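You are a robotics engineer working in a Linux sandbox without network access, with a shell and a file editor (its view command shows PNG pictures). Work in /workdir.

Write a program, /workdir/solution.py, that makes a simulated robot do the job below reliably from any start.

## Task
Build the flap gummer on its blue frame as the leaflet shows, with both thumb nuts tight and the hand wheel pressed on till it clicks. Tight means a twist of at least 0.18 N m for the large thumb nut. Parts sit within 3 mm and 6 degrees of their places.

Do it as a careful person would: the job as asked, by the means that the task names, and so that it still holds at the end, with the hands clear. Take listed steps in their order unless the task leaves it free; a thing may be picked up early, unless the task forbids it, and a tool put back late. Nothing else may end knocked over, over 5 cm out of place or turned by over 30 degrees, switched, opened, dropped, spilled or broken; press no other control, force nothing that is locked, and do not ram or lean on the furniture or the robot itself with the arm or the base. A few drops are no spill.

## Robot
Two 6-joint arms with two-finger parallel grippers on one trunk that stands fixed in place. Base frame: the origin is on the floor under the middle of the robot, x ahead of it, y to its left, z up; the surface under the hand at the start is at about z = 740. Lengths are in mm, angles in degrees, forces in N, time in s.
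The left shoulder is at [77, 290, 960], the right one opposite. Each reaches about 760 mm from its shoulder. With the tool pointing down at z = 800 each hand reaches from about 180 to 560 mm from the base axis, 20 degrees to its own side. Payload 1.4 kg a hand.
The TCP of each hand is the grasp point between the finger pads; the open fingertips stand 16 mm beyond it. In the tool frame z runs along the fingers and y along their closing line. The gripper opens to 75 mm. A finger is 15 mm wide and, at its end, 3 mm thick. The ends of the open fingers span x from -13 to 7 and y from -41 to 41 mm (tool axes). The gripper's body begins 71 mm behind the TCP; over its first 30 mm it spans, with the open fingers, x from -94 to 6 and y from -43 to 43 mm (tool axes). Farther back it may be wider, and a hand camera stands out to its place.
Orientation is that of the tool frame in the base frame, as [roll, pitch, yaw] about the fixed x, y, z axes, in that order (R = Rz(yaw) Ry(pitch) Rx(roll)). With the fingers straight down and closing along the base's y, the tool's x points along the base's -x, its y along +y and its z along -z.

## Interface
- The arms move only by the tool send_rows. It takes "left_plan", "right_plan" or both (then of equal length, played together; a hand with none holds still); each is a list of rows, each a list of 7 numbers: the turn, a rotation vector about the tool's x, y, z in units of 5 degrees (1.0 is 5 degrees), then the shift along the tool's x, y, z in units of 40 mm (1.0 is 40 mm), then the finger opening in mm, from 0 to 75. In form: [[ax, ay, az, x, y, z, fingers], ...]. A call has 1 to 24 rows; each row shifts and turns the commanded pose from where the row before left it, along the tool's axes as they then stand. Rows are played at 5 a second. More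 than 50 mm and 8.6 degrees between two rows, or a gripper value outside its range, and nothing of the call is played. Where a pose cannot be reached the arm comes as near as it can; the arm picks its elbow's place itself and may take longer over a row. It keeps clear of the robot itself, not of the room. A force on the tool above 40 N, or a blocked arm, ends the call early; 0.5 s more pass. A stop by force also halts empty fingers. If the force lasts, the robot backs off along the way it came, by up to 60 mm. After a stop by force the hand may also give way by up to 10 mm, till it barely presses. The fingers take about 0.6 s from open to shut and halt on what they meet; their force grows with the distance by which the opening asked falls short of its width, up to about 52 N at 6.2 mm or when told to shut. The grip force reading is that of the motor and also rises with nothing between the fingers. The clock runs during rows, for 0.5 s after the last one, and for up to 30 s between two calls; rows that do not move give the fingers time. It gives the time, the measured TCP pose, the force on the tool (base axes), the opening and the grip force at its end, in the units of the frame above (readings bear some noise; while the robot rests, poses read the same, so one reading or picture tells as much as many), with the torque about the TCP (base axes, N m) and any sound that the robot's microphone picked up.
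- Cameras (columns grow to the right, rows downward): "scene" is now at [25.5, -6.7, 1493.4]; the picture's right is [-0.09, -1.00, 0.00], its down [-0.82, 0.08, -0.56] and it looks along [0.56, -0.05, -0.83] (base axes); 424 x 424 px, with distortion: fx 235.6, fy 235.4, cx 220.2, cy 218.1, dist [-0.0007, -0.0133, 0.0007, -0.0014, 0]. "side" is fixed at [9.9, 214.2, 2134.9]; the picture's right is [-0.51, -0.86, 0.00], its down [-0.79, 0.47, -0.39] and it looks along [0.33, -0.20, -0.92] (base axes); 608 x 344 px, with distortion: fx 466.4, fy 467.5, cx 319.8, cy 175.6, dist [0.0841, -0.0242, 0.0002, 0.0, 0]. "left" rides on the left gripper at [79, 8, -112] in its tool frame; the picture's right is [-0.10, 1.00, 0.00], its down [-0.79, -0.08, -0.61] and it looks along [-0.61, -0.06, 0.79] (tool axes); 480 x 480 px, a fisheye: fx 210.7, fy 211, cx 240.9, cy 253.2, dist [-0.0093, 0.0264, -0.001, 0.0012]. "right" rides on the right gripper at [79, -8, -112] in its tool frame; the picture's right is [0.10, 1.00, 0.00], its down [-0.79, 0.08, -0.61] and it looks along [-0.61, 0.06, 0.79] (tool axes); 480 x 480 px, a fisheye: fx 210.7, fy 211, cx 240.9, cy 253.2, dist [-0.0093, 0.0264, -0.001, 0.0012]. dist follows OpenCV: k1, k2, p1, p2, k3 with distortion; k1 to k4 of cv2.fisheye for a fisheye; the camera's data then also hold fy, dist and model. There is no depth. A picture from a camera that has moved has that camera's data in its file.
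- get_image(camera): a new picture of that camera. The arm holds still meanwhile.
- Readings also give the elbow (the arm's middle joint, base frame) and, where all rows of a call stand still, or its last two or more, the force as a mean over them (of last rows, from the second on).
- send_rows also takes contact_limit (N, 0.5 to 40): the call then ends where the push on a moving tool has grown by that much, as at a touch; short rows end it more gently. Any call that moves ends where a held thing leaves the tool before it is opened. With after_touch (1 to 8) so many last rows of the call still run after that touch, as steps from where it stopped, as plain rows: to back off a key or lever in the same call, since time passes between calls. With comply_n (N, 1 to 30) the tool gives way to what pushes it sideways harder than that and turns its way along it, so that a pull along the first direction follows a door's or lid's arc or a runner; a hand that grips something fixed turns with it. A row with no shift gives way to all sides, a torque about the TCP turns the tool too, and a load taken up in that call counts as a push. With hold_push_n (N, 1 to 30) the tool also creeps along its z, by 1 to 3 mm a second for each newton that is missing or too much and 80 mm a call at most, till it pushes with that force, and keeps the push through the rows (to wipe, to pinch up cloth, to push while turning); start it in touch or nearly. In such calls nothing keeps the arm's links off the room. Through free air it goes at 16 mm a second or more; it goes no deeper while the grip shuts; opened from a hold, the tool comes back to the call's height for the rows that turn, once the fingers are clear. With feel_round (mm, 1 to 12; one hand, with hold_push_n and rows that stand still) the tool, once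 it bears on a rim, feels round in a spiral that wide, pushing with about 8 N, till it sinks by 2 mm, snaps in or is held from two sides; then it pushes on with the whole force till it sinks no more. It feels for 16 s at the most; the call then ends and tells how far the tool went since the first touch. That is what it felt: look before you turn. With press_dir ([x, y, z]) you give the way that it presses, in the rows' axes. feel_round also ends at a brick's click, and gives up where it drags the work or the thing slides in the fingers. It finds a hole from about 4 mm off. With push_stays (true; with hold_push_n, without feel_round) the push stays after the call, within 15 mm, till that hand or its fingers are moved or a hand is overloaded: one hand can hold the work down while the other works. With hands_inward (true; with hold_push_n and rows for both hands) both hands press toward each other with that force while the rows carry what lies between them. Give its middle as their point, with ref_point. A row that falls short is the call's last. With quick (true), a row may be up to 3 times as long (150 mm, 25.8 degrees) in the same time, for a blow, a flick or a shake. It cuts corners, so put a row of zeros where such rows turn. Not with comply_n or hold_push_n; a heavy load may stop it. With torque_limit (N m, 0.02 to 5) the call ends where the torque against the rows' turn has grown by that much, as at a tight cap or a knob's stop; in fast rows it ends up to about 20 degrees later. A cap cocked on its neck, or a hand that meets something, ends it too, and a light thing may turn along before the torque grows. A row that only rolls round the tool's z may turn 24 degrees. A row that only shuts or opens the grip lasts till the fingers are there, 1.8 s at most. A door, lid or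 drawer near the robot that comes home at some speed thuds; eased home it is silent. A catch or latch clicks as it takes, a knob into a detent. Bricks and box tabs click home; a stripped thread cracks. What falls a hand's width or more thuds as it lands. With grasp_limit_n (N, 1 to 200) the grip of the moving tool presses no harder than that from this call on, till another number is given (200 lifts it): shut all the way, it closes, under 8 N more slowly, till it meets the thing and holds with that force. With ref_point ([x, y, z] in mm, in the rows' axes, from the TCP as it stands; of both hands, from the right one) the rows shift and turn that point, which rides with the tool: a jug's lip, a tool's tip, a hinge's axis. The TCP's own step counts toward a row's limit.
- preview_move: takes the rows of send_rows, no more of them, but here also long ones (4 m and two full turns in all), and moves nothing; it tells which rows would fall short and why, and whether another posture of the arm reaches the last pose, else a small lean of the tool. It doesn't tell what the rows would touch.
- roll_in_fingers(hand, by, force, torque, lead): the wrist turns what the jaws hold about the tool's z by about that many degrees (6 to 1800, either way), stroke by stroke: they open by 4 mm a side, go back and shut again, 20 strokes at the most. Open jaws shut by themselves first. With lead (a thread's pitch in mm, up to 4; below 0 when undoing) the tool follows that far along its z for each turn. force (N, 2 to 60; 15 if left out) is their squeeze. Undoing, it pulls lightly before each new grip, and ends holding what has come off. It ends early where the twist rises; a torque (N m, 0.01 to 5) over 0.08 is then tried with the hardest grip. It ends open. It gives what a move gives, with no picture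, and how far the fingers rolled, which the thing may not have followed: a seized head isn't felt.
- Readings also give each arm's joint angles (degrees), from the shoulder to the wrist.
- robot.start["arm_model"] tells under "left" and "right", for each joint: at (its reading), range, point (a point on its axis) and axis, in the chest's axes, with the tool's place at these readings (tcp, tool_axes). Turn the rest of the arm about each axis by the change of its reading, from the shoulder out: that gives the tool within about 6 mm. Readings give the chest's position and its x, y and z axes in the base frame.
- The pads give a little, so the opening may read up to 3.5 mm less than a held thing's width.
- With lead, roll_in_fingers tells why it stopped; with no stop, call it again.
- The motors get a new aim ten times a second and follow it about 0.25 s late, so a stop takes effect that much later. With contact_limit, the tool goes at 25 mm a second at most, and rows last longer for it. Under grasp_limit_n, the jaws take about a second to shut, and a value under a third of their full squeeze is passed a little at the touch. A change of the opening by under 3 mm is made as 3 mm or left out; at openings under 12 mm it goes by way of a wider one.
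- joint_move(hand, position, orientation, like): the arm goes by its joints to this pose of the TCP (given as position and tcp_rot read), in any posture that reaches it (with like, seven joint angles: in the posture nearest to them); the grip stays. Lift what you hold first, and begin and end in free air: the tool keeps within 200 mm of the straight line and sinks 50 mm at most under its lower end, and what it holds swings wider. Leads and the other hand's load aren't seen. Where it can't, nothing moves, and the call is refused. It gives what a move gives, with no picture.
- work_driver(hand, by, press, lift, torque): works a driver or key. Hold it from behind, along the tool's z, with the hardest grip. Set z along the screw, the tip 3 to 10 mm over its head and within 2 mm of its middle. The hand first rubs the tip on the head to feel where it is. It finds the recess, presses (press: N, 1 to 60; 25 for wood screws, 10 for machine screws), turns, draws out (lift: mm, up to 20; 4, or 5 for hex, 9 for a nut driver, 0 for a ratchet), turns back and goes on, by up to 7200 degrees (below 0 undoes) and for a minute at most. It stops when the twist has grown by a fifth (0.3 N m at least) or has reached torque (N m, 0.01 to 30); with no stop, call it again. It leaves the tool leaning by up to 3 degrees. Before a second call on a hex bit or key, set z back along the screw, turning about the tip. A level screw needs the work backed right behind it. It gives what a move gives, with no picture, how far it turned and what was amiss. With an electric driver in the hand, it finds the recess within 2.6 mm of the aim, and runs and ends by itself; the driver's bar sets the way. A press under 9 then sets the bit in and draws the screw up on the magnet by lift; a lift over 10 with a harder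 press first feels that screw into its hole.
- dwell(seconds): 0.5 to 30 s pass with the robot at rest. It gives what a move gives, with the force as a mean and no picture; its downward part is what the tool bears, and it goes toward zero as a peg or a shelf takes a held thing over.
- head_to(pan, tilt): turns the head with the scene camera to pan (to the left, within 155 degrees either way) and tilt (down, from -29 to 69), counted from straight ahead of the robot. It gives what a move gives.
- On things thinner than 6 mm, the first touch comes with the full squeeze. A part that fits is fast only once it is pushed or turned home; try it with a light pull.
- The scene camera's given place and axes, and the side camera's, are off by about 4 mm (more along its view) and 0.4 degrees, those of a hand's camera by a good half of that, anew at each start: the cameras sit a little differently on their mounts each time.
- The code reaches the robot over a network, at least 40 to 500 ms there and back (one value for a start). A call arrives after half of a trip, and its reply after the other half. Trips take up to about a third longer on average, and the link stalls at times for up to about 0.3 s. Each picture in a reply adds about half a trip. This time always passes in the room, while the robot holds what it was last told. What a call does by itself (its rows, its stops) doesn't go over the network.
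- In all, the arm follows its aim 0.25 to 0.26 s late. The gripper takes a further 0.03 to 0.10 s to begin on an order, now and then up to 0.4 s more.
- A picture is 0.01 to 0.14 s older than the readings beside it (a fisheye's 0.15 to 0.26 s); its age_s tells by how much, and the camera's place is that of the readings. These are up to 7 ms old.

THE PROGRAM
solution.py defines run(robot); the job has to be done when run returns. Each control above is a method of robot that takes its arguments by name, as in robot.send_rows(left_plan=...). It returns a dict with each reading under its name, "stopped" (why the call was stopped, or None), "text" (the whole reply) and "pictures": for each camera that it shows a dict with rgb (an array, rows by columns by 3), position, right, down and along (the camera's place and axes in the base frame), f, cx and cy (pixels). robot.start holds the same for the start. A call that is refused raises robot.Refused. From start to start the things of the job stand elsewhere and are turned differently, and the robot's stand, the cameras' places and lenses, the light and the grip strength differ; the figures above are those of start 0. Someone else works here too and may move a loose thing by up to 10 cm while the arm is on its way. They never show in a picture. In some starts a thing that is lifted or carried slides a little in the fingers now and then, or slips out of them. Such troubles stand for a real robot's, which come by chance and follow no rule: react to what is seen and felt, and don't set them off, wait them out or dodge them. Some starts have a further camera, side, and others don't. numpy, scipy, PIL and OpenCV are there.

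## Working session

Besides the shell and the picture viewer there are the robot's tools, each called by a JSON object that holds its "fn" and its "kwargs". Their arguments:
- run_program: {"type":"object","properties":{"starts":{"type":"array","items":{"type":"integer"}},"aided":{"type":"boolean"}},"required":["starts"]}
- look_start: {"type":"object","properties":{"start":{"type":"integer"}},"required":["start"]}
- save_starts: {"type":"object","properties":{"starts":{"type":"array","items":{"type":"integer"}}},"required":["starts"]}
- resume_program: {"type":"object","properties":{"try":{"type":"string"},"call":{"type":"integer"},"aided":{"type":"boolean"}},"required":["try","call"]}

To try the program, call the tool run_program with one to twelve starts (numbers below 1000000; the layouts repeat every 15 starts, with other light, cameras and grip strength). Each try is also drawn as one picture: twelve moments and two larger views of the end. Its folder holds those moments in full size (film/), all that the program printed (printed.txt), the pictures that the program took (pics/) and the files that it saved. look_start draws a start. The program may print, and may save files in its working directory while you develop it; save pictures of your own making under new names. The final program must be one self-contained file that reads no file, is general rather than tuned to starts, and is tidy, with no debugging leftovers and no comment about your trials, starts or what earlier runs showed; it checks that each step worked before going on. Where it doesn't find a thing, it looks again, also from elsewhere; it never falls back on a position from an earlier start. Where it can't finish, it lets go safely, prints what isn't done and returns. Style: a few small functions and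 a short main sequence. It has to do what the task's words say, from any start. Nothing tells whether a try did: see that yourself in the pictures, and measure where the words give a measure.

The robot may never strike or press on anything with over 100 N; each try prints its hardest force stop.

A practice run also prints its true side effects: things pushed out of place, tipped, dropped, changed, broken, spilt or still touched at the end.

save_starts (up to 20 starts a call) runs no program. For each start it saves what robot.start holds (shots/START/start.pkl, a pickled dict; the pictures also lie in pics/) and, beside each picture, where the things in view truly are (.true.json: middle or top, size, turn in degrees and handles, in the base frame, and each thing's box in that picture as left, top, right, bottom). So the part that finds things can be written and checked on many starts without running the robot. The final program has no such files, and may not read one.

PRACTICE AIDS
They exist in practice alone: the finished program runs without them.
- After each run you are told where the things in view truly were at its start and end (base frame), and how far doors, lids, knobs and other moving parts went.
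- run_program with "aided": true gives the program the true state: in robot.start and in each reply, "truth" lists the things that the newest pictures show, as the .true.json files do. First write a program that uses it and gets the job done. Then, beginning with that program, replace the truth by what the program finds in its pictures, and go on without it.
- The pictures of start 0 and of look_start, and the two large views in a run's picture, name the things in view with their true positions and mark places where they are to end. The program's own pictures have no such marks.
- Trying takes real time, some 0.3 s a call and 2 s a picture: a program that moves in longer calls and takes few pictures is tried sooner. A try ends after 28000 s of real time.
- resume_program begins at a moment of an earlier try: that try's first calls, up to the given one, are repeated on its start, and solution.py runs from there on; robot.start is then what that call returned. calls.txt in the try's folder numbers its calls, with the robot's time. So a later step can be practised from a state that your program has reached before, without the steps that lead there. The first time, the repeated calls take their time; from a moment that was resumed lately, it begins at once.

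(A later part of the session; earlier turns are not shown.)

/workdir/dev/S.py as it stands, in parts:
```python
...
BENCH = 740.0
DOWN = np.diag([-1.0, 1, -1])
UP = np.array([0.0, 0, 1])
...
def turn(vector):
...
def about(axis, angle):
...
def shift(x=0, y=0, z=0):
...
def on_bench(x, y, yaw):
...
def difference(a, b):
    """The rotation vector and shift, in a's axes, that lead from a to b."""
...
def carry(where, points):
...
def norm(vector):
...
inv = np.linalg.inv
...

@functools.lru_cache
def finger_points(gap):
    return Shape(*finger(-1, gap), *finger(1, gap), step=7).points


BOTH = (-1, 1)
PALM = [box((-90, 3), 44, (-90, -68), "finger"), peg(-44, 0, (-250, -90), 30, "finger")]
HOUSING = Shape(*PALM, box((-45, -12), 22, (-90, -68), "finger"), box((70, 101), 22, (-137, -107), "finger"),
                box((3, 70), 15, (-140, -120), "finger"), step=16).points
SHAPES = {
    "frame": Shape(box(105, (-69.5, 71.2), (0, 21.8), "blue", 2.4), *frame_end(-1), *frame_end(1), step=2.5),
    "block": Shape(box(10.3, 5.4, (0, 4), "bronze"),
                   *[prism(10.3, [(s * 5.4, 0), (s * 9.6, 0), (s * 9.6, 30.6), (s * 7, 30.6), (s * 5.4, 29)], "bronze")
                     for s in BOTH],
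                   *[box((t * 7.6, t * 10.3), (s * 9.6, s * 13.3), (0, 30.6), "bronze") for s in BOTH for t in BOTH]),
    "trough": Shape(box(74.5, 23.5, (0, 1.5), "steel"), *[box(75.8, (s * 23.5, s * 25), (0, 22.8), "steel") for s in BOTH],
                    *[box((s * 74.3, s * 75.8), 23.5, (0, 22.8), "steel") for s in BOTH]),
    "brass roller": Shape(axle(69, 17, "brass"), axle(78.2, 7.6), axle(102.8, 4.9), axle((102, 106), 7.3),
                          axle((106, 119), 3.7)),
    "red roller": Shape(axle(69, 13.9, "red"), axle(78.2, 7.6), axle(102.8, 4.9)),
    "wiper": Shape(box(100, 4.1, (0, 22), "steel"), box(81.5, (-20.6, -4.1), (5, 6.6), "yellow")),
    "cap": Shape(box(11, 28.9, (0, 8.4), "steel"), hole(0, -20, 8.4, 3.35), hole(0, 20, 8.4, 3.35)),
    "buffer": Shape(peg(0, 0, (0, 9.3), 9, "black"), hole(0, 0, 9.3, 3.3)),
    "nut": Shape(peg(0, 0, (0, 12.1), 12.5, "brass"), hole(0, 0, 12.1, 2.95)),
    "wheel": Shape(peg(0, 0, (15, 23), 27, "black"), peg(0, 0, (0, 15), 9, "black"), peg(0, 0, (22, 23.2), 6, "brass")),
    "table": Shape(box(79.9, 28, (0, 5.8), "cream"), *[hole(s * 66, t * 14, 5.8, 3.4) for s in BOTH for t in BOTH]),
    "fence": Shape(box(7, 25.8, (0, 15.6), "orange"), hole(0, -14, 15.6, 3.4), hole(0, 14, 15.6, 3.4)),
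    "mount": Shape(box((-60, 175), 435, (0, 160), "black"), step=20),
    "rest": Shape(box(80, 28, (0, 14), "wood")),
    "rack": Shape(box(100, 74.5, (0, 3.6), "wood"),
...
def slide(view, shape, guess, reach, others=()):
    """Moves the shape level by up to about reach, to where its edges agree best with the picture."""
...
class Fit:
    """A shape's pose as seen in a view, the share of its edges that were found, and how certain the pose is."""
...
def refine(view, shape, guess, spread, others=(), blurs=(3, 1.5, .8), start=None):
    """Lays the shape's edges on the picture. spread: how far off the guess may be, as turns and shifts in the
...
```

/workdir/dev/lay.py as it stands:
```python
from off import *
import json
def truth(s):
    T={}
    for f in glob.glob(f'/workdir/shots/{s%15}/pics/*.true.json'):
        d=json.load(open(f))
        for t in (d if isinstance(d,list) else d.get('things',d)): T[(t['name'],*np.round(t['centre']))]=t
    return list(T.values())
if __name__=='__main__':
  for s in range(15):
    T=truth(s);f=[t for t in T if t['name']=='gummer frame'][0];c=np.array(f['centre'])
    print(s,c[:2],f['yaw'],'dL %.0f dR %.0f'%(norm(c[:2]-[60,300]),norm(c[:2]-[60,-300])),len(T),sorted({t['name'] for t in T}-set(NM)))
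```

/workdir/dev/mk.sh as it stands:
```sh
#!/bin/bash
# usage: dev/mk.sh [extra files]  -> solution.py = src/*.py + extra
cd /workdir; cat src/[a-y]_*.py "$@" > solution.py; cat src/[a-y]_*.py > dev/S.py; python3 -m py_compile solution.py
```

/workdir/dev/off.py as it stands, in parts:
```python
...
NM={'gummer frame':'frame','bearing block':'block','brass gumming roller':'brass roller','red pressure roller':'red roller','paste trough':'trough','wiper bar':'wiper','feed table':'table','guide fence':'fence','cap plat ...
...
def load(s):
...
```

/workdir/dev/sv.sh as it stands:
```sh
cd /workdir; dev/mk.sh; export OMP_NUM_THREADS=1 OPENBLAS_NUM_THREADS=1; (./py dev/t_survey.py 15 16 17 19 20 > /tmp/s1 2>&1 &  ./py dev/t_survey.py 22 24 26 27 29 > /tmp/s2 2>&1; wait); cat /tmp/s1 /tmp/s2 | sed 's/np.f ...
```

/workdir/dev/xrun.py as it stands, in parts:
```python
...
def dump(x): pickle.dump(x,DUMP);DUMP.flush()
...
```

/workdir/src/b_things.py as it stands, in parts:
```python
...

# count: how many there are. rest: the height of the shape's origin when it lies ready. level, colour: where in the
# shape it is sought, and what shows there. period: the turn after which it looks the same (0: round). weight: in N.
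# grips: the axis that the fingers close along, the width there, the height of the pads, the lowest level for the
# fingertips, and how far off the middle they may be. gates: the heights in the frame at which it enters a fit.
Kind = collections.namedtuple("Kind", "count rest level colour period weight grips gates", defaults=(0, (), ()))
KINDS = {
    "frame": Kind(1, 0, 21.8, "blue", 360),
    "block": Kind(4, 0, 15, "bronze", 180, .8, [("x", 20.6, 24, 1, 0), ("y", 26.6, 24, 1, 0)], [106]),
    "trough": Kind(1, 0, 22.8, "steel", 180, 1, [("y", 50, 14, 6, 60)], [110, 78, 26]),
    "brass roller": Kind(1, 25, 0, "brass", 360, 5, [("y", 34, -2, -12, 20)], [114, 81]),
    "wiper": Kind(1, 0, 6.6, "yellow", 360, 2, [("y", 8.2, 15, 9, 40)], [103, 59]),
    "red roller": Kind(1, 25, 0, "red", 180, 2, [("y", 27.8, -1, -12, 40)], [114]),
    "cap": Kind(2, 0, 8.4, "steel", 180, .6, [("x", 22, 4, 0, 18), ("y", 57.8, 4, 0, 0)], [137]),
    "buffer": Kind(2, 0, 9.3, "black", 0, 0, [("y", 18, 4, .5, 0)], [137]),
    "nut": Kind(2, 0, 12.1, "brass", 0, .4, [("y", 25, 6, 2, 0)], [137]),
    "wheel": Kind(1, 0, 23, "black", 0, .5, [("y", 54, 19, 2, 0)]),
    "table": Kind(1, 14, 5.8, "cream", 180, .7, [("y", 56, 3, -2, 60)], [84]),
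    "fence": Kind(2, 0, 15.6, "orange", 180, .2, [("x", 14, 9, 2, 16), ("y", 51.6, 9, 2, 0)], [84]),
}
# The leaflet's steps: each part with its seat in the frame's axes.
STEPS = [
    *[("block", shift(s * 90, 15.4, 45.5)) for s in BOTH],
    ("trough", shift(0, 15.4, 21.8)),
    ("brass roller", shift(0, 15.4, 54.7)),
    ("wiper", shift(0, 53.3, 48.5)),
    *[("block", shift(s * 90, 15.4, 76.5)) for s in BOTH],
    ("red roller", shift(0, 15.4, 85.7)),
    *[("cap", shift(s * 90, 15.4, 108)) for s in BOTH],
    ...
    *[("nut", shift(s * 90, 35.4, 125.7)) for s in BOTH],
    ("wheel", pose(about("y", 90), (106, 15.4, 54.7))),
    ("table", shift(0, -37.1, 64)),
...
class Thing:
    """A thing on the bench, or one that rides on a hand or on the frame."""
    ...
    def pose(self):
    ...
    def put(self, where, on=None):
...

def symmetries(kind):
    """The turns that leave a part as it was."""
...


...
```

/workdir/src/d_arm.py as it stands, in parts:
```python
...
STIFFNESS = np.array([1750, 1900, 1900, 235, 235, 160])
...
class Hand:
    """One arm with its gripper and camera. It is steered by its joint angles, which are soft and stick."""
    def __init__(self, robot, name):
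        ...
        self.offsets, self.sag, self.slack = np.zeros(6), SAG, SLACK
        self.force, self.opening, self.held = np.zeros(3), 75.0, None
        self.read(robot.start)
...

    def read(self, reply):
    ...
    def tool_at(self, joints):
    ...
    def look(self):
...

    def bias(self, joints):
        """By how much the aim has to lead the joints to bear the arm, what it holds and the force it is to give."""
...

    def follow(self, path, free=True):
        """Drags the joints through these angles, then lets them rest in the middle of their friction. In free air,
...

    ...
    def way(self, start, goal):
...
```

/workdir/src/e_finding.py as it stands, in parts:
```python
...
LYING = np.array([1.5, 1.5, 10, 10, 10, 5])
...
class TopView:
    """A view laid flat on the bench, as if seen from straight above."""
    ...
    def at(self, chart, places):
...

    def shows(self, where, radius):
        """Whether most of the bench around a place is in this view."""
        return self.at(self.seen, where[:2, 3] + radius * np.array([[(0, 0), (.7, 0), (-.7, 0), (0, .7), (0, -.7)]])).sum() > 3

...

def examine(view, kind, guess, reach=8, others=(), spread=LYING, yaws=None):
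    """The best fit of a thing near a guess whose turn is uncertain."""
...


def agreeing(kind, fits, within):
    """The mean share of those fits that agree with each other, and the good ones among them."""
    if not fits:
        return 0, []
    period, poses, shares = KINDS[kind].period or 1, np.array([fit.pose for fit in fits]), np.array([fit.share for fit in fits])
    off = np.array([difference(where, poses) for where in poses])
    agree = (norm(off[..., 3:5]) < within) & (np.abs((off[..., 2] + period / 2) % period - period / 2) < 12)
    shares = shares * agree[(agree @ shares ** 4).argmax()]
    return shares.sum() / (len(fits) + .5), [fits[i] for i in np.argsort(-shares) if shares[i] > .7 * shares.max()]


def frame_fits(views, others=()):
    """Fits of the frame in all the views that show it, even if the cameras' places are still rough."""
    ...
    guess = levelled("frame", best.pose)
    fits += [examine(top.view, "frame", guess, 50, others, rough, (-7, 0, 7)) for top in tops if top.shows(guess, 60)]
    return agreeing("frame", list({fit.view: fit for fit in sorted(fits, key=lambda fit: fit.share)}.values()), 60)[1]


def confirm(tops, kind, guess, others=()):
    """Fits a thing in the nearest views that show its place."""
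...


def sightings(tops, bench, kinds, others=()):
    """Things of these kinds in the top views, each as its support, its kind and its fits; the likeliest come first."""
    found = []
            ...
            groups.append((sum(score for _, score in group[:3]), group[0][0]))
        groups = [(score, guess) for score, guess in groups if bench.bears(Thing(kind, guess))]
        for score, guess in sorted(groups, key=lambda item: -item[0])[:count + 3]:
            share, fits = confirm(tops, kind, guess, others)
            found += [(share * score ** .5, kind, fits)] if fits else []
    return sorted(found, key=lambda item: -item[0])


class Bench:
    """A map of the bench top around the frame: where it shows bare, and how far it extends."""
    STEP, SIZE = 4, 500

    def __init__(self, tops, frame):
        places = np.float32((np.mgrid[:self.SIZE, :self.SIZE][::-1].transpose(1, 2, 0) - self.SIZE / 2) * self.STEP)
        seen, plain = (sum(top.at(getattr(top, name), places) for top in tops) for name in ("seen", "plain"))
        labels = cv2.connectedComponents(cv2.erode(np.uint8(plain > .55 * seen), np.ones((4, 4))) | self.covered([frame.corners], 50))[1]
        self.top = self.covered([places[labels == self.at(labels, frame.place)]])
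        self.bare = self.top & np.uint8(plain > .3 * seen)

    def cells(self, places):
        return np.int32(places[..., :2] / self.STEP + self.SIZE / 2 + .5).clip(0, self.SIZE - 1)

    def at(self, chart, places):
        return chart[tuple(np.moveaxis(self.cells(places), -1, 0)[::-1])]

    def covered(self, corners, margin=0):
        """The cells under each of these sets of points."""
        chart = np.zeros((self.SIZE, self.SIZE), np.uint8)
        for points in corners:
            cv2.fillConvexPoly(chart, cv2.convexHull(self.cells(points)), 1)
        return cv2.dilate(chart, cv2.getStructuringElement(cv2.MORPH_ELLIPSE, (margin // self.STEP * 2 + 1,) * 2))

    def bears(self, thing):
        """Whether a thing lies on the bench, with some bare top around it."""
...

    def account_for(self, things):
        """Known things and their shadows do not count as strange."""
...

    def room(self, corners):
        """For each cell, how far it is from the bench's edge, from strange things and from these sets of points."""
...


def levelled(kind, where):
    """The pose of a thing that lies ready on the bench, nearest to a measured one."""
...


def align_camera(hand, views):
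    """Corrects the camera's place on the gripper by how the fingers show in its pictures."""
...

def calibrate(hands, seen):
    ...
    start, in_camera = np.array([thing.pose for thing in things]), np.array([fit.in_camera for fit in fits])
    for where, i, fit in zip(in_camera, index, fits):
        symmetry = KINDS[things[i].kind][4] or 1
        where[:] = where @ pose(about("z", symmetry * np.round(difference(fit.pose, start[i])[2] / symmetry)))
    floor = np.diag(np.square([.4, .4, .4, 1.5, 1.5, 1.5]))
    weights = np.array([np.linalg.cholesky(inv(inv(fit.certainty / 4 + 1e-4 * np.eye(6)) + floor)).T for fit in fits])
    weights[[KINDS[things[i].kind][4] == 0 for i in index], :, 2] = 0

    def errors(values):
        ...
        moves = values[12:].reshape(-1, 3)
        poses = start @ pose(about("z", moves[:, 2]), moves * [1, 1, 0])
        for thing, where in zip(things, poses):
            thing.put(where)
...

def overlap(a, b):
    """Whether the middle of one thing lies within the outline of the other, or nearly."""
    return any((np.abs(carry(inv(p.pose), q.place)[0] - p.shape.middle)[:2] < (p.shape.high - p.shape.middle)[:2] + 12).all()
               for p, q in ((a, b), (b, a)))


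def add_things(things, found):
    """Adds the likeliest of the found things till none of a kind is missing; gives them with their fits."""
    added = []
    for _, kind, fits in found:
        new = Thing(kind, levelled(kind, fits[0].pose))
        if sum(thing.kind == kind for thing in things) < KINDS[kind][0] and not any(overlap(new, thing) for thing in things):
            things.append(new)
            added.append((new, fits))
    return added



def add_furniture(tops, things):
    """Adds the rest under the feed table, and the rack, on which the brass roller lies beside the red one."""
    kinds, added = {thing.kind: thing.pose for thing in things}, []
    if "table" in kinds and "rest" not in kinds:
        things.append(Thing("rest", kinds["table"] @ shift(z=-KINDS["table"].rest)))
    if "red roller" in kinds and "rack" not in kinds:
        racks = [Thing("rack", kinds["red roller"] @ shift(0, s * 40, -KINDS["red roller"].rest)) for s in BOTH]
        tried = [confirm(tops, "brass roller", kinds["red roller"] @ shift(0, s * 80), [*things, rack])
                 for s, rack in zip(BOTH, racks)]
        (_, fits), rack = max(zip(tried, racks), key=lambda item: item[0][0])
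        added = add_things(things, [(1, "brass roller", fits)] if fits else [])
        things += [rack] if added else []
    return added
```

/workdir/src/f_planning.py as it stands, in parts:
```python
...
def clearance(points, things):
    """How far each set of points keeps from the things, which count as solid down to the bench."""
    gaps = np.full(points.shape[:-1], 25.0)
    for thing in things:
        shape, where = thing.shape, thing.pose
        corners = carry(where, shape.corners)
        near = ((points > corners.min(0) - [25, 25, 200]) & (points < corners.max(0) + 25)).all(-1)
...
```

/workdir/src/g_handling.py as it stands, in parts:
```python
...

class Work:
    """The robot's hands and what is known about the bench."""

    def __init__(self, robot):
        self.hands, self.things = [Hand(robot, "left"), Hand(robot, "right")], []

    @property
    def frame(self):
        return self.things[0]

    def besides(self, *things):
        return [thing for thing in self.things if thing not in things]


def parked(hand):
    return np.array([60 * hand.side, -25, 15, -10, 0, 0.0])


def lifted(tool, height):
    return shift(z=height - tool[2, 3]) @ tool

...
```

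View /workdir/v/a.png

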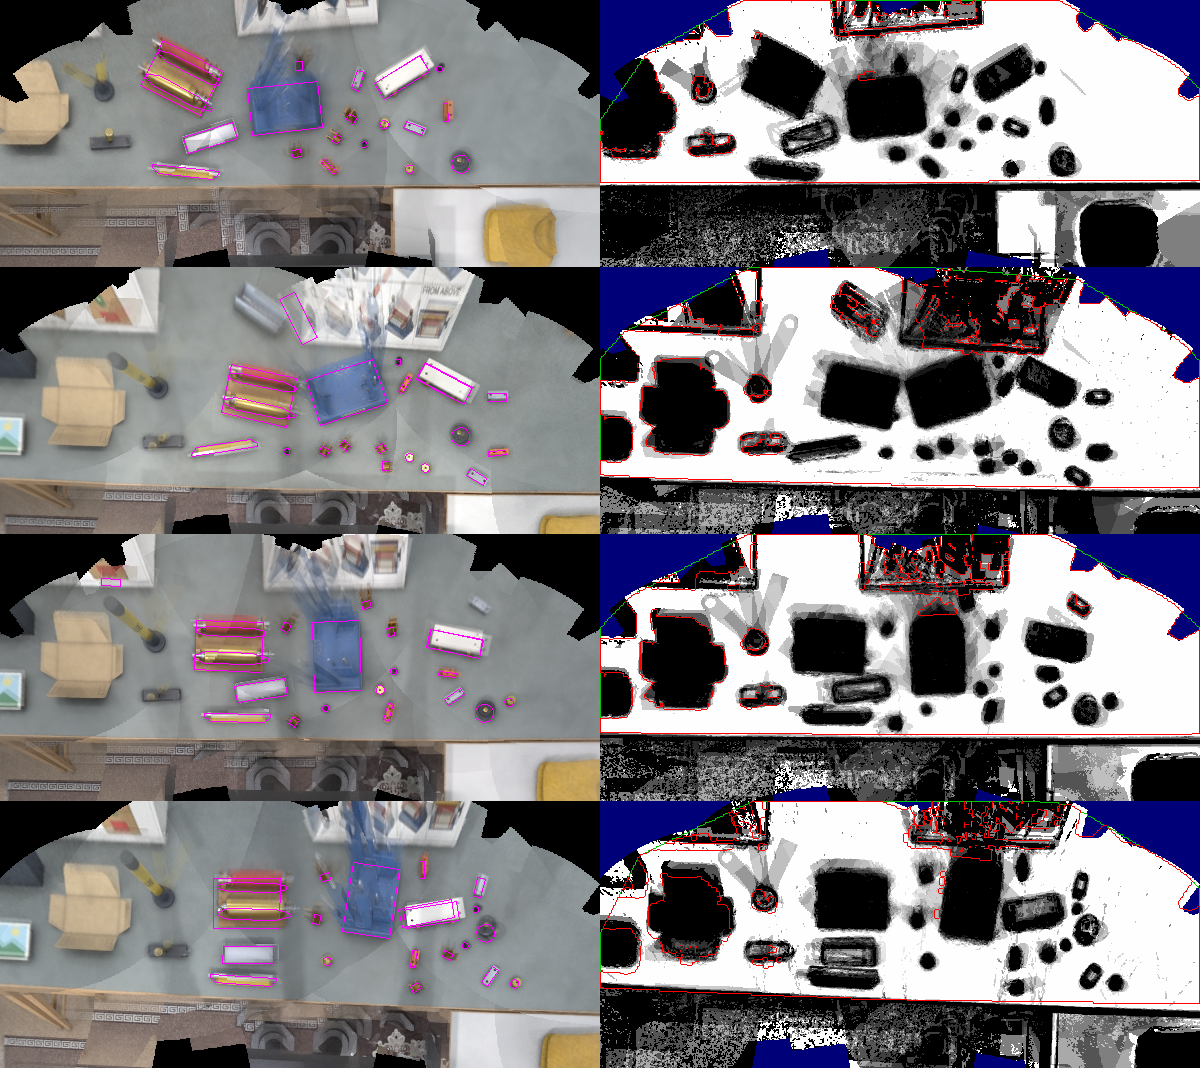

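```bash
cd /workdir
python3 - <<'E'
p='src/b_things.py';s=open(p).read()
a=s.index('# count: how many');b=s.index("# The leaflet's steps")
s=s[:a]+'''# count: how many there are. rest: the height of the shape's origin when it lies ready. level, colour: where in the
# shape it is sought, and what shows there. period: the turn after which it looks the same (0: round). weight: in N.
# grips: the axis that the fingers close along, the width there, the height of the pads, the lowest level for the
# fingertips, and how far off the middle they may be. gates: the heights in the frame at which it enters a fit.
Kind = collections.namedtuple("Kind", "count rest level colour period weight grips gates", defaults=(0, (), ()))
KINDS = {
    "frame": Kind(1, 0, 21.8, "blue", 360),
    "block": Kind(4, 0, 15, "bronze", 180, .8, [("x", 20.6, 24, 1, 0), ("y", 26.6, 24, 1, 0)], [106]),
    "trough": Kind(1, 0, 22.8, "steel", 180, 1, [("y", 50, 14, 6, 60)], [110, 78, 28]),
    "brass roller": Kind(1, 25, 0, "brass", 360, 7, [("y", 34, -2, -12, 20)], [114, 81]),
    "wiper": Kind(1, 0, 6.6, "yellow", 360, 2, [("y", 8.2, 15, 11, 40)], [103, 59]),
    "red roller": Kind(1, 25, 0, "red", 180, 2, [("y", 27.8, -1, -12, 40)], [114]),
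    "cap": Kind(2, 0, 8.4, "steel", 180, .6, [("x", 22, 4, .5, 18), ("y", 57.8, 4, .5, 0)], [138, 120]),
    "buffer": Kind(2, 0, 9.3, "black", 0, 0, [("y", 18, 4, 1, 0)], [138]),
    "nut": Kind(2, 0, 12.1, "brass", 0, .4, [("y", 25, 6, 2, 0)], [138]),
    "wheel": Kind(1, 0, 23, "black", 0, .5, [("y", 54, 19, 2, 0)]),
    "table": Kind(1, 14, 5.8, "cream", 180, .7, [("y", 56, 3, -1, 60)], [85]),
    "fence": Kind(2, 0, 15.6, "orange", 180, .2, [("x", 14, 9, 2, 16), ("y", 51.6, 9, 2, 0)], [85]),
}
# How the parts may come to lie after a fall, as turns of their shapes.
FALLS = {"block": [(90, 0, 0), (0, 90, 0), (180, 0, 0)], "fence": [(0, 90, 0)], "buffer": [(90, 0, 0)], "nut": [(90, 0, 0)],
         "wheel": [(40, 0, 0), (180, 0, 0)], "table": [(0, 0, 0)], "brass roller": [(0, 0, 0)], "red roller": [(0, 0, 0)]}
'''+s[b:]
s=s.replace('("trough", shift(0, 15.4, 21.8))','("trough", shift(0, 15.4, 23))').replace('shift(0, 15.4, 54.7)','shift(0, 15.4, 55)').replace('(106, 15.4, 54.7)','(106, 15.4, 55)').replace('shift(0, 15.4, 85.7)','shift(0, 15.4, 86)')
a=s.index('def symmetries(')
s=s[:a]+'''@functools.lru_cache
def symmetries(kind):
    """The turns that leave a part as it was."""
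    period = KINDS[kind].period or 15
    rolls = np.arange(0, 360, 15) if "roller" in kind else [0]
    return pose(about("z", np.arange(0, 360, period))[:, None] @ about("x", rolls)).reshape(-1, 4, 4)


def alike(kind, where, wanted):
    """Of the poses that are as good as where, the one that is turned most like wanted."""
    poses = where @ symmetries(kind)
    return poses[(poses * wanted)[:, :3, :3].sum((1, 2)).argmax()]


def stances(kind):
    """The ways a thing may rest on the bench; in the first it lies ready."""
    shape, fallen = SHAPES[kind], [turn(fall) for fall in FALLS.get(kind, ())]
    return [shift(z=KINDS[kind].rest), *[pose(r, [*-r[:2] @ shape.middle, -(shape.corners @ r[2]).min()]) for r in fallen]]


def levelled(kind, where):
    """The pose of a thing that rests on the bench, nearest to a measured one."""
    ways = (np.array(stances(kind))[:, None] @ symmetries(kind)).reshape(-1, 4, 4)
    flat = where @ inv(ways)
    yaws = np.degrees(np.arctan2(flat[:, 1, 0] - flat[:, 0, 1], flat[:, 0, 0] + flat[:, 1, 1]))
    poses = on_bench(0, 0, yaws) @ ways
    poses[:, :2, 3] = where[:2, 3]
    return poses[norm(difference(where, poses)).argmin()]
'''
open(p,'w').write(s)

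p='src/d_arm.py';s=open(p).read()
s=s.replace("self.force, self.opening, self.held = np.zeros(3), 75.0, None","self.lead, self.opening, self.held = np.zeros(6), 75.0, None")
a=s.index('    def bias(');b=s.index('    def follow(')
s=s[:a]+'''    def give(self, joints, place, force, torque=(0, 0, 0)):
        """By how much the joints give way when the tool exerts a force at a place, and a torque in N mm."""
        slopes = self.slopes(joints, place)
        return (np.degrees(slopes[:, 3:]) @ force + slopes[:, :3] @ torque) / STIFFNESS

    def bias(self, joints):
        """By how much the aim has to lead the joints to bear the arm and what it holds, and to push as intended."""
        if not self.held:
            return self.sag + self.lead
        place = (self.tool_at(joints) @ self.held.local)[:3, 3]
        return self.sag + self.lead + self.give(joints, place, UP * KINDS[self.held.kind].weight)

'''+s[b:]
open(p,'w').write(s)

p='src/e_finding.py';s=open(p).read()
a=s.index('def levelled(');b=s.index('def align_camera(')
s=s[:a]+s[b:]
a=s.index('def examine(');b=s.index('def agreeing(')
s=s[:a]+'''def in_axes(where, spread):
    """A spread of turns and shifts along the base's axes, in the axes of a pose."""
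    return np.sqrt(np.square(spread, dtype=float).reshape(2, 3) @ where[:3, :3] ** 2).ravel()


def examine(view, kind, guess, reach=8, others=(), spread=LYING, yaws=None):
    """The best fit of a thing near a guess whose turn is uncertain."""
    shape = SHAPES[kind]
    middle = shift(*carry(guess, shape.middle)[0])
    yaws = yaws or range(0, KINDS[kind].period or 1, 15 if kind in ("frame", "block") else 180)
    try:
        slid = sorted((slide(view, shape, middle @ pose(about("z", yaw)) @ inv(middle) @ guess, reach, others) for yaw in yaws),
                      key=lambda item: -item[1])
        blurs = (4, 3, 1.5, .8) if shape.radius > 60 else (2, 1.2, .8)
        return max((refine(view, shape, where, in_axes(where, spread), others, blurs) for where, _ in slid[:2]),
                   key=lambda fit: fit.share)
    except Trouble:
        return Fit(view, guess, 0, None)


'''+s[b:]
a=s.index('def agreeing(');b=s.index('def frame_fits(')
s=s[:a]+'''def agreeing(kind, fits, within):
    """The mean share of those fits that agree with each other, and the good ones among them."""
    if not fits:
        return 0, []
    off = np.array([[difference(a.pose, alike(kind, b.pose, a.pose)) for b in fits] for a in fits])
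    agree, shares = (norm(off[..., 3:]) < within) & (norm(off[..., :3]) < 15), np.array([fit.share for fit in fits])
    shares = shares * agree[(agree @ shares ** 4).argmax()]
    return shares.sum() / (len(fits) + .5), [fits[i] for i in np.argsort(-shares) if shares[i] > .7 * shares.max()]


'''+s[b:]
a=s.index('def confirm(');b=s.index('def sightings(')
s=s[:a]+'''def nearest_views(tops, place, radius):
    return [top.view for top in sorted(tops, key=lambda top: norm(top.eye - place)) if top.shows(place, radius)]


def confirm(tops, kind, guess, others=(), most=4):
    """Fits a thing in the nearest views that show its place."""
    radius = SHAPES[kind].radius
    views = nearest_views(tops, guess[:3, 3], radius)[:most]
    return agreeing(kind, [examine(view, kind, guess, 9 + radius / 6, others) for view in views], 20)


def identify(tops, kind, place, others, ways):
    """Tries a thing in these stances, and turned all ways, at a place where something shows. Gives a sighting."""
    radius = SHAPES[kind].radius
    turns = [range(0, 360 if way[2, 2] < .9 else KINDS[kind].period or 1, int(np.clip(600 / radius, 7, 20))) for way in ways]
    fits = [examine(view, kind, on_bench(*place[:2], 0) @ way, 14 + radius / 5, others, yaws=yaws)
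            for view in nearest_views(tops, place, radius)[:2] for way, yaws in zip(ways, turns)]
    tried = [confirm(tops, kind, levelled(kind, fit.pose), others, 3) for fit in sorted(fits, key=lambda fit: -fit.share)[:3]]
    share, fits = max(tried, key=lambda item: item[0], default=(0, []))
    return share, kind, fits


'''+s[b:]
s=s.replace('''    def shows(self, where, radius):''','''    def shows(self, place, radius):''').replace("where[:2, 3] + radius * np.array","place[:2] + radius * np.array").replace("if top.shows(guess, 60)]","if top.shows(guess[:3, 3], 60)]")
s=s.replace('''            found += [(share * score ** .5, kind, fits)] if fits else []
    return sorted(found, key=lambda item: -item[0])''','''            found.append((share * score ** .5, kind, fits))
    return found''')
s=s.replace('''each as its support, its kind and its fits; the likeliest come first."""''','''each as its support, its kind and its fits."""''')
a=s.index('class Bench:');b=s.index('    def cells(')
s=s[:a]+'''class Bench:
    """A map of the bench top around the frame: where it shows bare, and how far it extends."""
    STEP, SIZE = 4, 500

    def __init__(self, tops, frame):
        self.places = np.float32((np.mgrid[:self.SIZE, :self.SIZE][::-1].transpose(1, 2, 0) - self.SIZE / 2) * self.STEP)
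        seen, plain = self.votes(tops)
        linked = cv2.erode(np.uint8(plain > .55 * seen), np.ones((4, 4))) | self.covered([frame.corners], 50)
        labels = cv2.connectedComponents(linked)[1]
        self.top = self.covered([self.places[labels == self.at(labels, frame.place)]])
        self.bare = self.top & np.uint8(plain > .3 * seen)

    def votes(self, tops):
        """For each cell, in how many views it shows, and in how many it looks plain."""
        return [sum(top.at(getattr(top, name), self.places) for top in tops) for name in ("seen", "plain")]

    def spots(self, tops, things):
        """The places of small things in these views which the known things do not explain."""
        seen, plain = self.votes(tops)
        strange = self.top & np.uint8(plain < .45 * seen) & ~self.covered([thing.corners for thing in things], 8)
        _, _, sizes, middles = cv2.connectedComponentsWithStats(cv2.morphologyEx(strange, cv2.MORPH_OPEN, np.ones((4, 4))))
        return [np.r_[(middle - self.SIZE / 2) * self.STEP, BENCH] for size, middle in zip(sizes, middles) if size[4] < 1400]

'''+s[b:]
a=s.index('def overlap(')
s=s[:a]+'''def overlap(a, b):
    """Whether the middle of one thing lies within the outline of the other, or nearly."""
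    return any((np.abs(carry(inv(p.pose) @ q.pose, q.shape.middle)[0] - p.shape.middle)
                < p.shape.high - p.shape.middle + 12).all() for p, q in ((a, b), (b, a)))


def add_things(things, found, least=.15):
    """Adds the likeliest of the sightings till none of a kind is missing; gives the new things with their fits."""
    added = []
    for support, kind, fits in sorted(found, key=lambda item: -item[0]):
        if support > least and missing(things, kind):
            new = Thing(kind, levelled(kind, fits[0].pose))
            if not any(overlap(new, thing) for thing in things if thing.kind in KINDS):
                things.append(new)
                added.append((new, fits))
    return added


def missing(things, kind):
    return sum(thing.kind == kind for thing in things) < KINDS[kind].count


def add_furniture(tops, things):
    """Adds the rest under the feed table, and the rack, on which the brass roller lies beside the red one."""
    kinds, added = {thing.kind: thing.pose for thing in things if not thing.on}, []
    if "table" in kinds and "rest" not in kinds:
        things.append(Thing("rest", kinds["table"] @ shift(z=-KINDS["table"].rest)))
    if "red roller" in kinds and missing(things, "brass roller"):
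        racks = [Thing("rack", kinds["red roller"] @ shift(0, s * 40, -KINDS["red roller"].rest)) for s in BOTH]
        tried = [confirm(tops, "brass roller", kinds["red roller"] @ shift(0, s * 80), [*things, rack])
                 for s, rack in zip(BOTH, racks)]
        (share, fits), rack = max(zip(tried, racks), key=lambda item: item[0][0])
        added = add_things(things, [(share, "brass roller", fits)])
        things += [rack] if added and "rack" not in kinds else []
    return added
'''
s=s.replace('''    for where, i, fit in zip(in_camera, index, fits):
        symmetry = KINDS[things[i].kind][4] or 1
        where[:] = where @ pose(about("z", symmetry * np.round(difference(fit.pose, start[i])[2] / symmetry)))
''','''    for where, i, fit in zip(in_camera, index, fits):
        where[:] = inv(fit.view.pose) @ alike(things[i].kind, fit.pose, start[i])
''').replace("KINDS[things[i].kind][4] == 0","KINDS[things[i].kind].period == 0")
s=s.replace('''        poses = start @ pose(about("z", moves[:, 2]), moves * [1, 1, 0])
''','''        poses = pose(about("z", moves[:, 2]) @ start[:, :3, :3], start[:, :3, 3] + moves * [1, 1, 0])
''')
open(p,'w').write(s)
E
cat > src/h_survey.py <<'E'


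# ---------------------------------------------------------------- looking over the bench

# Where the left hand looks from, and mirrored the right: swing and reach from the shoulder, tilt and turn of the tool.
TOUR = [(110, 340, 15, 0), (90, 300, 5, -20), (75, 440, 30, 0), (50, 330, 10, 30), (40, 470, 35, -10), (15, 330, 10, 0),
        (10, 480, 35, 45), (-10, 330, 5, 50), (-20, 480, 40, -10), (-25, 400, 20, -60), (-45, 470, 40, 20), (-55, 330, 10, -30)]


def glance(work, hand, swing, reach, tilt, spin):
    """A view from high over the bench."""
    around = about("z", swing)
    travel(work, hand, pose(around @ about("z", spin) @ about("y", -tilt) @ DOWN, hand.shoulder + around @ [reach, 0, -35]))
    return hand.look()


def look_at(work, place):
    """Views of a place from two sides, by the nearer hand."""
    hand = min(work.hands, key=lambda hand: norm(hand.shoulder - place))
    x, y, _ = place - hand.shoulder
    swing, reach = np.degrees(np.arctan2(y, x)), np.clip(np.hypot(x, y) - 40, 260, 570)
    return [glance(work, hand, swing + s * 2500 / reach, reach, (reach - 260) / 7, -s * 25) for s in BOTH]


def find_frame(work, views):
    """Finds the frame, and with its help the errors of the arms."""
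    for hand in work.hands:
        align_camera(hand, [view for view in views if view.hand is hand][:8])
    for _ in range(2):
        fits = frame_fits(views, work.mounted)
        work.frame.put(levelled("frame", fits[0].pose))
        calibrate(work.hands, [(work.frame, fits)])
    return [(work.frame, fits)]


def survey(work):
    """Looks over the whole bench and finds all that is not yet mounted; what is unclear gets a closer look."""
    views = []
    for hand in work.hands:
        hand.opening = 75
        views += [glance(work, hand, swing * hand.side, reach, tilt, spin * hand.side) for swing, reach, tilt, spin in TOUR]
    seen, tops = find_frame(work, views), [TopView(view) for view in views]
    things, bench = [thing for thing in work.things if thing not in work.loose], Bench(tops, work.frame)
    kinds = [kind for kind in KINDS if missing(things, kind) and kind != "brass roller"]
    found = sightings(tops, bench, kinds, things)
    seen += add_things(things, found, .4) + add_furniture(tops, things)
    calibrate(work.hands, seen)
    work.things, work.bench = things, bench
    doubtful = [thing.place for thing, _ in add_things(list(things), found)]
    for place in doubtful + sorted(bench.spots(tops, things), key=lambda place: norm(place - work.frame.place)):
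        kinds = [kind for kind in KINDS if missing(things, kind)]
        if kinds and min(norm(hand.shoulder - place) for hand in work.hands) < 820:
            tops += [TopView(view) for view in look_at(work, place)]
            found += [identify(tops, kind, place, things, stances(kind)[:None if work.disturbed else 1]) for kind in kinds]
            add_things(things, found, .4)
    add_things(things, found)
    add_furniture(tops, things)
    bench.account_for(things)


def search(work, kind, place):
    """Looks for a lost part around a place, and failing that all over the bench."""
    work.disturbed = True
    tops = [TopView(view) for view in look_at(work, place)]
    places = [spot for spot in work.bench.spots(tops, work.things) if norm((spot - place)[:2]) < 220]
    found = [identify(tops, kind, spot, work.things, stances(kind)) for spot in places]
    if not add_things(work.things, found + sightings(tops, work.bench, [kind], work.things), .38):
        survey(work)
E
cat > dev/t_survey.py <<'E'
from off import *
from lay import truth
import sys,S
for s in map(int,sys.argv[1:]):
    H,V,th=load(s);V=V[:22];t0=time.time();th+=[(NM[t['name']],np.array(t['centre']),t['yaw']) for t in truth(s)]
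    w=Work.__new__(Work);w.hands=list(H.values());w.frame=Thing('frame',on_bench(0,0,0));w.things=[w.frame,Thing('mount',on_bench(0,0,0))];w.disturbed=False
    for h in w.hands: h.shoulder=np.array([60,300*h.side,960])
    it=iter(V);S.TOUR=TOUR[:11];S.glance=lambda *a:next(it);looks=[];S.look_at=lambda w,p:looks.append(p[:2].round()) or []
    ids=[]
    def ident(*a): r=identify(*a);ids.append(f'{r[1]} {r[0]:.2f}');return r
    S.identify=ident
    survey(w);E=[];pickle.dump(w.bench.__dict__,open(f'/workdir/data/bench{s}.pkl','wb'))
    print('start',s,'%.0fs'%(time.time()-t0),len(w.things),[k for k in KINDS if missing(w.things,k)],*looks,ids)
    for t in w.things:
        if t.kind not in KINDS: continue
        m=carry(t.pose,t.shape.middle)[0];d=min([(norm((x[1]-m)[:2]),x[0],(x[1]-m)[:2],x[2]) for x in th],key=lambda a:a[0])
        if d[1]==t.kind and d[0]<40:
            E.append(d[2]);P=KINDS[t.kind].period
            if P:
                dy=(np.degrees(np.arctan2(t.pose[1,0],t.pose[0,0]))-d[3]-90*('roller' in t.kind)+P/2)%P-P/2
                if abs(dy)>6: print('   YAW',t.kind,round(dy))
        elif t.kind not in('nut','wheel','buffer'): print('   BAD',t.kind,m.round(),d[:2])
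    print('   err max',np.abs(E-np.mean(E,0)).max(0).round(),flush=True)
    pickle.dump(([(t.kind,t.pose) for t in w.things],[(h.offsets,h.mount) for h in w.hands]),open(f'/workdir/data/world{s}.pkl','wb'))
E
python3 - <<'E'
p='/workdir/src/g_handling.py';s=open(p).read()
a=s.index('class Work:');b=s.index('def parked(')
s=s[:a]+'''class Work:
    """The robot's hands and what is known about the bench."""

    def __init__(self, robot):
        self.hands, self.frame = [Hand(robot, "left"), Hand(robot, "right")], Thing("frame", on_bench(0, 0, 0))
        self.things, self.bench, self.disturbed = [self.frame, Thing("mount", on_bench(0, 0, 0))], None, False

    @property
    def mounted(self):
        return [thing for thing in self.things if thing.on is self.frame]

    @property
    def loose(self):
        return [thing for thing in self.besides(self.frame) if thing.kind in KINDS and not thing.on]

    def besides(self, *things):
        return [thing for thing in self.things if thing not in things]


'''+s[b:]
open(p,'w').write(s)
E
time bash dev/sv.sh
```

```text
start 15 58s 22 [] [ 481. -110.] ['block 0.65']
   err max [4. 2.]
start 16 57s 22 [] []
   err max [9. 4.]
start 17 48s 22 [] [ 679. -357.] [ 590. -480.] [626.  48.] [ 694. -546.] ['cap 0.33', 'cap 0.46', 'cap 0.21', 'cap 0.56']
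   err max [14.  8.]
start 19 51s 22 [] [756.  10.] [ 560. -254.] ['trough 0.22', 'trough 0.41']
   BAD trough [ 577. -248.  751.] ((56.38), 'fence')
   err max [8. 4.]
start 20 47s 22 [] []
   err max [6. 5.]
start 22 53s 22 [] []
   err max [19. 11.]
start 24 113s 20 ['brass roller'] [467. 482.] [346. 494.] [580. 506.] [514. 566.] [629. 453.] [313. 615.] [491. 643.] [526. 646.] [699.  93.] ['brass roller 0.19', 'wiper 0.08', 'red roller 0.12', 'brass roller 0.11', 'wiper 0.21', 'red roller 0.16', 'brass roller 0.15', 'wiper 0.24', 'red roller 0.24', 'brass roller 0.09', 'wiper 0.21', 'red roller 0.22', 'brass roller 0.10', 'wiper 0.18', 'red roller 0.24', 'brass roller 0.12', 'wiper 0.27', 'red roller 0.07', 'brass roller 0.13', 'wiper 0.15', 'red roller 0.10', 'brass roller 0.08', 'wiper 0.10', 'red roller 0.07', 'brass roller 0.13', 'wiper 0.11', 'red roller 0.16']
   BAD wiper [259. 636. 751.] ((8.05), 'brass roller')
   BAD red roller [588. 553. 765.] ((70.29), 'block')
   err max [5. 5.]
start 26 72s 22 [] [ 540. -206.] [ 644. -270.] [478. 124.] [ 750. -240.] [ 799. -110.] [758. 109.] [806.  90.] [ 832. -314.] [ 620. -485.] [386. 268.] [ 410. -544.] [411. 423.] [581. 437.] [440. 458.] [737. 468.] [738. 506.] [742. 542.] [799. 562.] [644. 823.] ['block 0.11', 'block 0.60', 'block 0.10', 'block 0.19', 'block 0.10', 'block 0.05', 'block 0.08', 'block 0.36', 'block 0.03', 'block 0.14', 'block 0.07', 'block 0.21', 'block 0.19', 'block 0.10', 'block 0.15', 'block 0.32', 'block 0.21', 'block 0.13', 'block 0.00']
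   BAD block [ 822. -280.  755.] ((146.32), 'block')
   err max [7. 3.]
start 27 46s 22 [] []
   err max [3. 3.]
start 29 53s 22 [] []
   err max [7. 5.]
real	5m38.254s
user	9m48.263s
sys	0m3.750s
```

```bash
cd /workdir; python3 - <<'E'
p='src/e_finding.py';s=open(p).read()
a=s.index('    def votes(');b=s.index('    def cells(')
s=s[:a]+'''    def votes(self, tops, things=()):
        """For each cell, in how many views it shows beside these things, and in how many it looks plain."""
        seen = plain = 0
        for top in tops:
            rays = [thing.corners - top.eye for thing in things]
            free = 1 - self.covered([top.eye + ray * (BENCH - top.eye[2]) / np.minimum(ray[:, 2:], -40) for ray in rays], 8)
            seen, plain = seen + free * top.at(top.seen, self.places), plain + free * top.at(top.plain, self.places)
        return seen, plain

    def spots(self, tops, things):
        """The places of small things in these views which the known things do not explain."""
        seen, plain = self.votes(tops, things)
        strange = cv2.morphologyEx(self.top & np.uint8(plain < .45 * seen), cv2.MORPH_OPEN, np.ones((4, 4)))
        _, _, sizes, middles = cv2.connectedComponentsWithStats(strange)
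        places = [np.r_[(middle - self.SIZE / 2) * self.STEP, BENCH] for size, middle in zip(sizes, middles) if size[4] < 1200]
        return [place for place in places if self.bears(place + SHAPES["wheel"].corners)]

'''+s[b:]
a=s.index('    def bears(');b=s.index('    def room(')
s=s[:a]+'''    def bears(self, corners, near=15):
        """Whether there is some bare top around these points."""
        return self.bare[self.covered([corners], near + 25) > self.covered([corners], near)].mean() > .3

    def account_for(self, tops, things):
        """What known things hide counts as bare."""
        seen, plain = self.votes(tops, things)
        self.bare = cv2.morphologyEx(self.top & np.uint8(plain >= .3 * seen), cv2.MORPH_CLOSE, np.ones((3, 3)))

'''+s[b:]
s=s.replace('''        self.bare = self.top & np.uint8(plain > .3 * seen)
''','''        self.account_for(tops, [frame])
''')
s=s.replace('''if bench.bears(Thing(kind, guess))]''','''if "roller" in kind or bench.bears(Thing(kind, guess).corners)]''')
s=s.replace('''    def bears(self, corners, near=15):''','''    def bears(self, corners):''').replace("self.covered([corners], near + 25) > self.covered([corners], near)","self.covered([corners], 40) > self.covered([corners], 15)")
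open(p,'w').write(s)
p='src/h_survey.py';s=open(p).read()
s=s.replace("bench.account_for(things)","bench.account_for(tops, things)")
s=s.replace('''    for _ in range(2):
        fits = frame_fits(views, work.mounted)
        work.frame.put(levelled("frame", fits[0].pose))
        calibrate(work.hands, [(work.frame, fits)])
    return''','''    fits = frame_fits(views, work.mounted)
    work.frame.put(levelled("frame", fits[0].pose))
    calibrate(work.hands, [(work.frame, fits)])
    return''')
s=s.replace('''    work.things, work.bench = things, bench
''','''    work.things, work.bench = things, bench
    bench.account_for(tops, things)
''')
open(p,'w').write(s)
p='src/g_handling.py';s=open(p).read()
s=s.replace('[self.frame, Thing("mount", on_bench(0, 0, 0))]','[self.frame]')
open(p,'w').write(s)
p='src/f_planning.py';s=open(p).read()
s=s.replace('''    for thing in things:
        shape, where = thing.shape, thing.pose
        corners''','''    for thing in [*things, Thing("mount", on_bench(0, 0, 0))]:
        shape, where = thing.shape, thing.pose
        corners''').replace('from the things, which count','from the things and the robot\'s mount, which count')
open(p,'w').write(s)
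p='dev/t_survey.py';s=open(p).read()
s=s.replace(",Thing('mount',on_bench(0,0,0))]","]").replace("    survey(w);","""    def sig(*a):
        r=sightings(*a)
        if len(sys.argv)==2:
            for x in r: print(x[1],'%.2f'%x[0],*[f'{f.share:.2f}{f.pose[:2,3].round()}' for f in x[2]])
        return r
    S.sightings=sig
    survey(w);""")
open(p,'w').write(s)
E
dev/mk.sh; export OMP_NUM_THREADS=1 OPENBLAS_NUM_THREADS=1; ./py dev/t_survey.py 24 > /tmp/a & ./py dev/t_survey.py 26 > /tmp/b; wait; cat /tmp/a /tmp/b | sed 's/\. / /g; s/  */ /g' | grep -v "^\(nut\|buffer\|wheel\|fence\|table\)" | cut -c1-700; ./py dev/t_mosaic.py 24 26
```

```text
block 0.14 0.51[662 79.]
block 0.71 0.70[248 382.] 0.70[250 390.] 0.68[250 384.]
block 0.17 0.33[672 73.] 0.31[665 75.]
block 0.75 0.76[276 258.] 0.75[274 259.] 0.69[274 258.] 0.69[268 263.]
block 0.69 0.70[488 545.] 0.67[488 543.] 0.67[485 545.] 0.65[488 550.]
block 0.66 0.69[543 496.] 0.67[545 495.] 0.66[547 496.] 0.63[543 490.]
block 0.44 0.48[536 325.] 0.48[551 336.] 0.46[544 331.]
trough 0.57 0.63[144 541.] 0.60[148 539.] 0.56[146 535.]
trough 0.14 0.25[487 45.] 0.23[478 49.] 0.19[463 38.]
trough 0.17 0.30[499 -10.] 0.30[508 -9.] 0.24[500 -24.]
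trough 0.09 0.24[562 -72.] 0.22[543 -69.]
wiper 0.18 0.50[ 75 449.]
red roller 0.07 0.24[331 692.] 0.23[315 699.] 0.22[334 688.]
cap 0.85 0.87[395 241.] 0.79[395 246.] 0.77[394 244.] 0.75[395 244.]
cap 0.79 0.85[620 168.] 0.80[618 168.] 0.76[623 170.] 0.74[617 171.]
cap 0.12 0.49[748 433.]
cap 0.20 0.50[763 361.] 0.47[758 361.]
cap 0.12 0.41[545 341.] 0.39[546 341.]
start 24 57s 18 ['brass roller', 'red roller'] [ 77 448.] [573 447.] [638 482.] [514 618.] [483 652.] [528 646.] [694 94.] ['brass roller 0.13', 'wiper 0.40', 'red roller 0.19', 'brass roller 0.19', 'red roller 0.20', 'brass roller 0.27', 'red roller 0.23', 'brass roller 0.08', 'red roller 0.11', 'brass roller 0.11', 'red roller 0.14', 'brass roller 0.08', 'red roller 0.11', 'brass roller 0.13', 'red roller 0.16']
 err max [24 19.]
block 0.80 0.78[336 20.] 0.73[334 17.] 0.68[338 21.] 0.63[341 19.]
block 0.77 0.73[623 44.] 0.71[623 45.] 0.68[616 42.] 0.67[621 43.]
block 0.76 0.72[ 613 -276.] 0.71[ 610 -275.] 0.70[ 608 -272.] 0.68[ 610 -270.]
block 0.19 0.40[ 479 -459.] 0.30[ 484 -455.]
block 0.26 0.56[ 357 -265.] 0.42[ 372 -276.]
block 0.67 0.73[624 44.] 0.71[623 45.] 0.68[616 42.] 0.65[620 43.]
block 0.50 0.76[ 692 -200.] 0.72[ 686 -194.] 0.67[ 694 -196.]
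trough 0.65 0.69[437 120.] 0.61[436 122.] 0.59[430 122.] 0.56[432 113.]
trough 0.50 0.59[ 553 -466.] 0.56[ 561 -466.] 0.52[ 556 -457.] 0.42[ 566 -454.]
trough 0.07 0.34[ 300 -558.]
trough 0.16 0.27[ 306 -598.] 0.24[ 299 -583.]
wiper 0.86 0.74[358 187.] 0.72[357 191.] 0.68[357 187.] 0.64[362 189.]
wiper 0.10 0.39[672 405.]
wiper 0.39 0.54[534 230.] 0.53[511 216.] 0.51[524 227.]
wiper 0.10 0.34[669 485.] 0.33[677 495.]
red roller 0.74 0.70[603 212.] 0.70[609 216.] 0.67[608 214.] 0.62[612 215.]
red roller 0.18 0.30[607 105.] 0.25[595 118.] 0.23[599 116.] 0.23[598 120.]
red roller 0.05 0.17[607 283.]
cap 0.74 0.87[ 415 -462.] 0.77[ 413 -465.] 0.76[ 413 -463.] 0.76[ 410 -465.]
cap 0.34 0.50[ 596 -404.] 0.44[ 607 -387.] 0.43[ 600 -397.] 0.42[ 597 -397.]
cap 0.31 0.46[757 570.] 0.46[755 575.]
cap 0.14 0.57[823 29.]
cap 0.16 0.46[367 168.] 0.37[371 158.]
start 26 41s 21 [] [759 565.] [746 5.] [ 750 -228.] [ 750 -262.] [741 111.] [ 776 -310.] [775 112.] [ 385 -529.] [ 685 -529.] ['cap 0.37', 'cap 0.24', 'cap 0.36', 'cap 0.39', 'cap 0.38', 'cap 0.19', 'cap 0.39', 'cap 0.52', 'cap 0.58']
 err max [4 5.]
```

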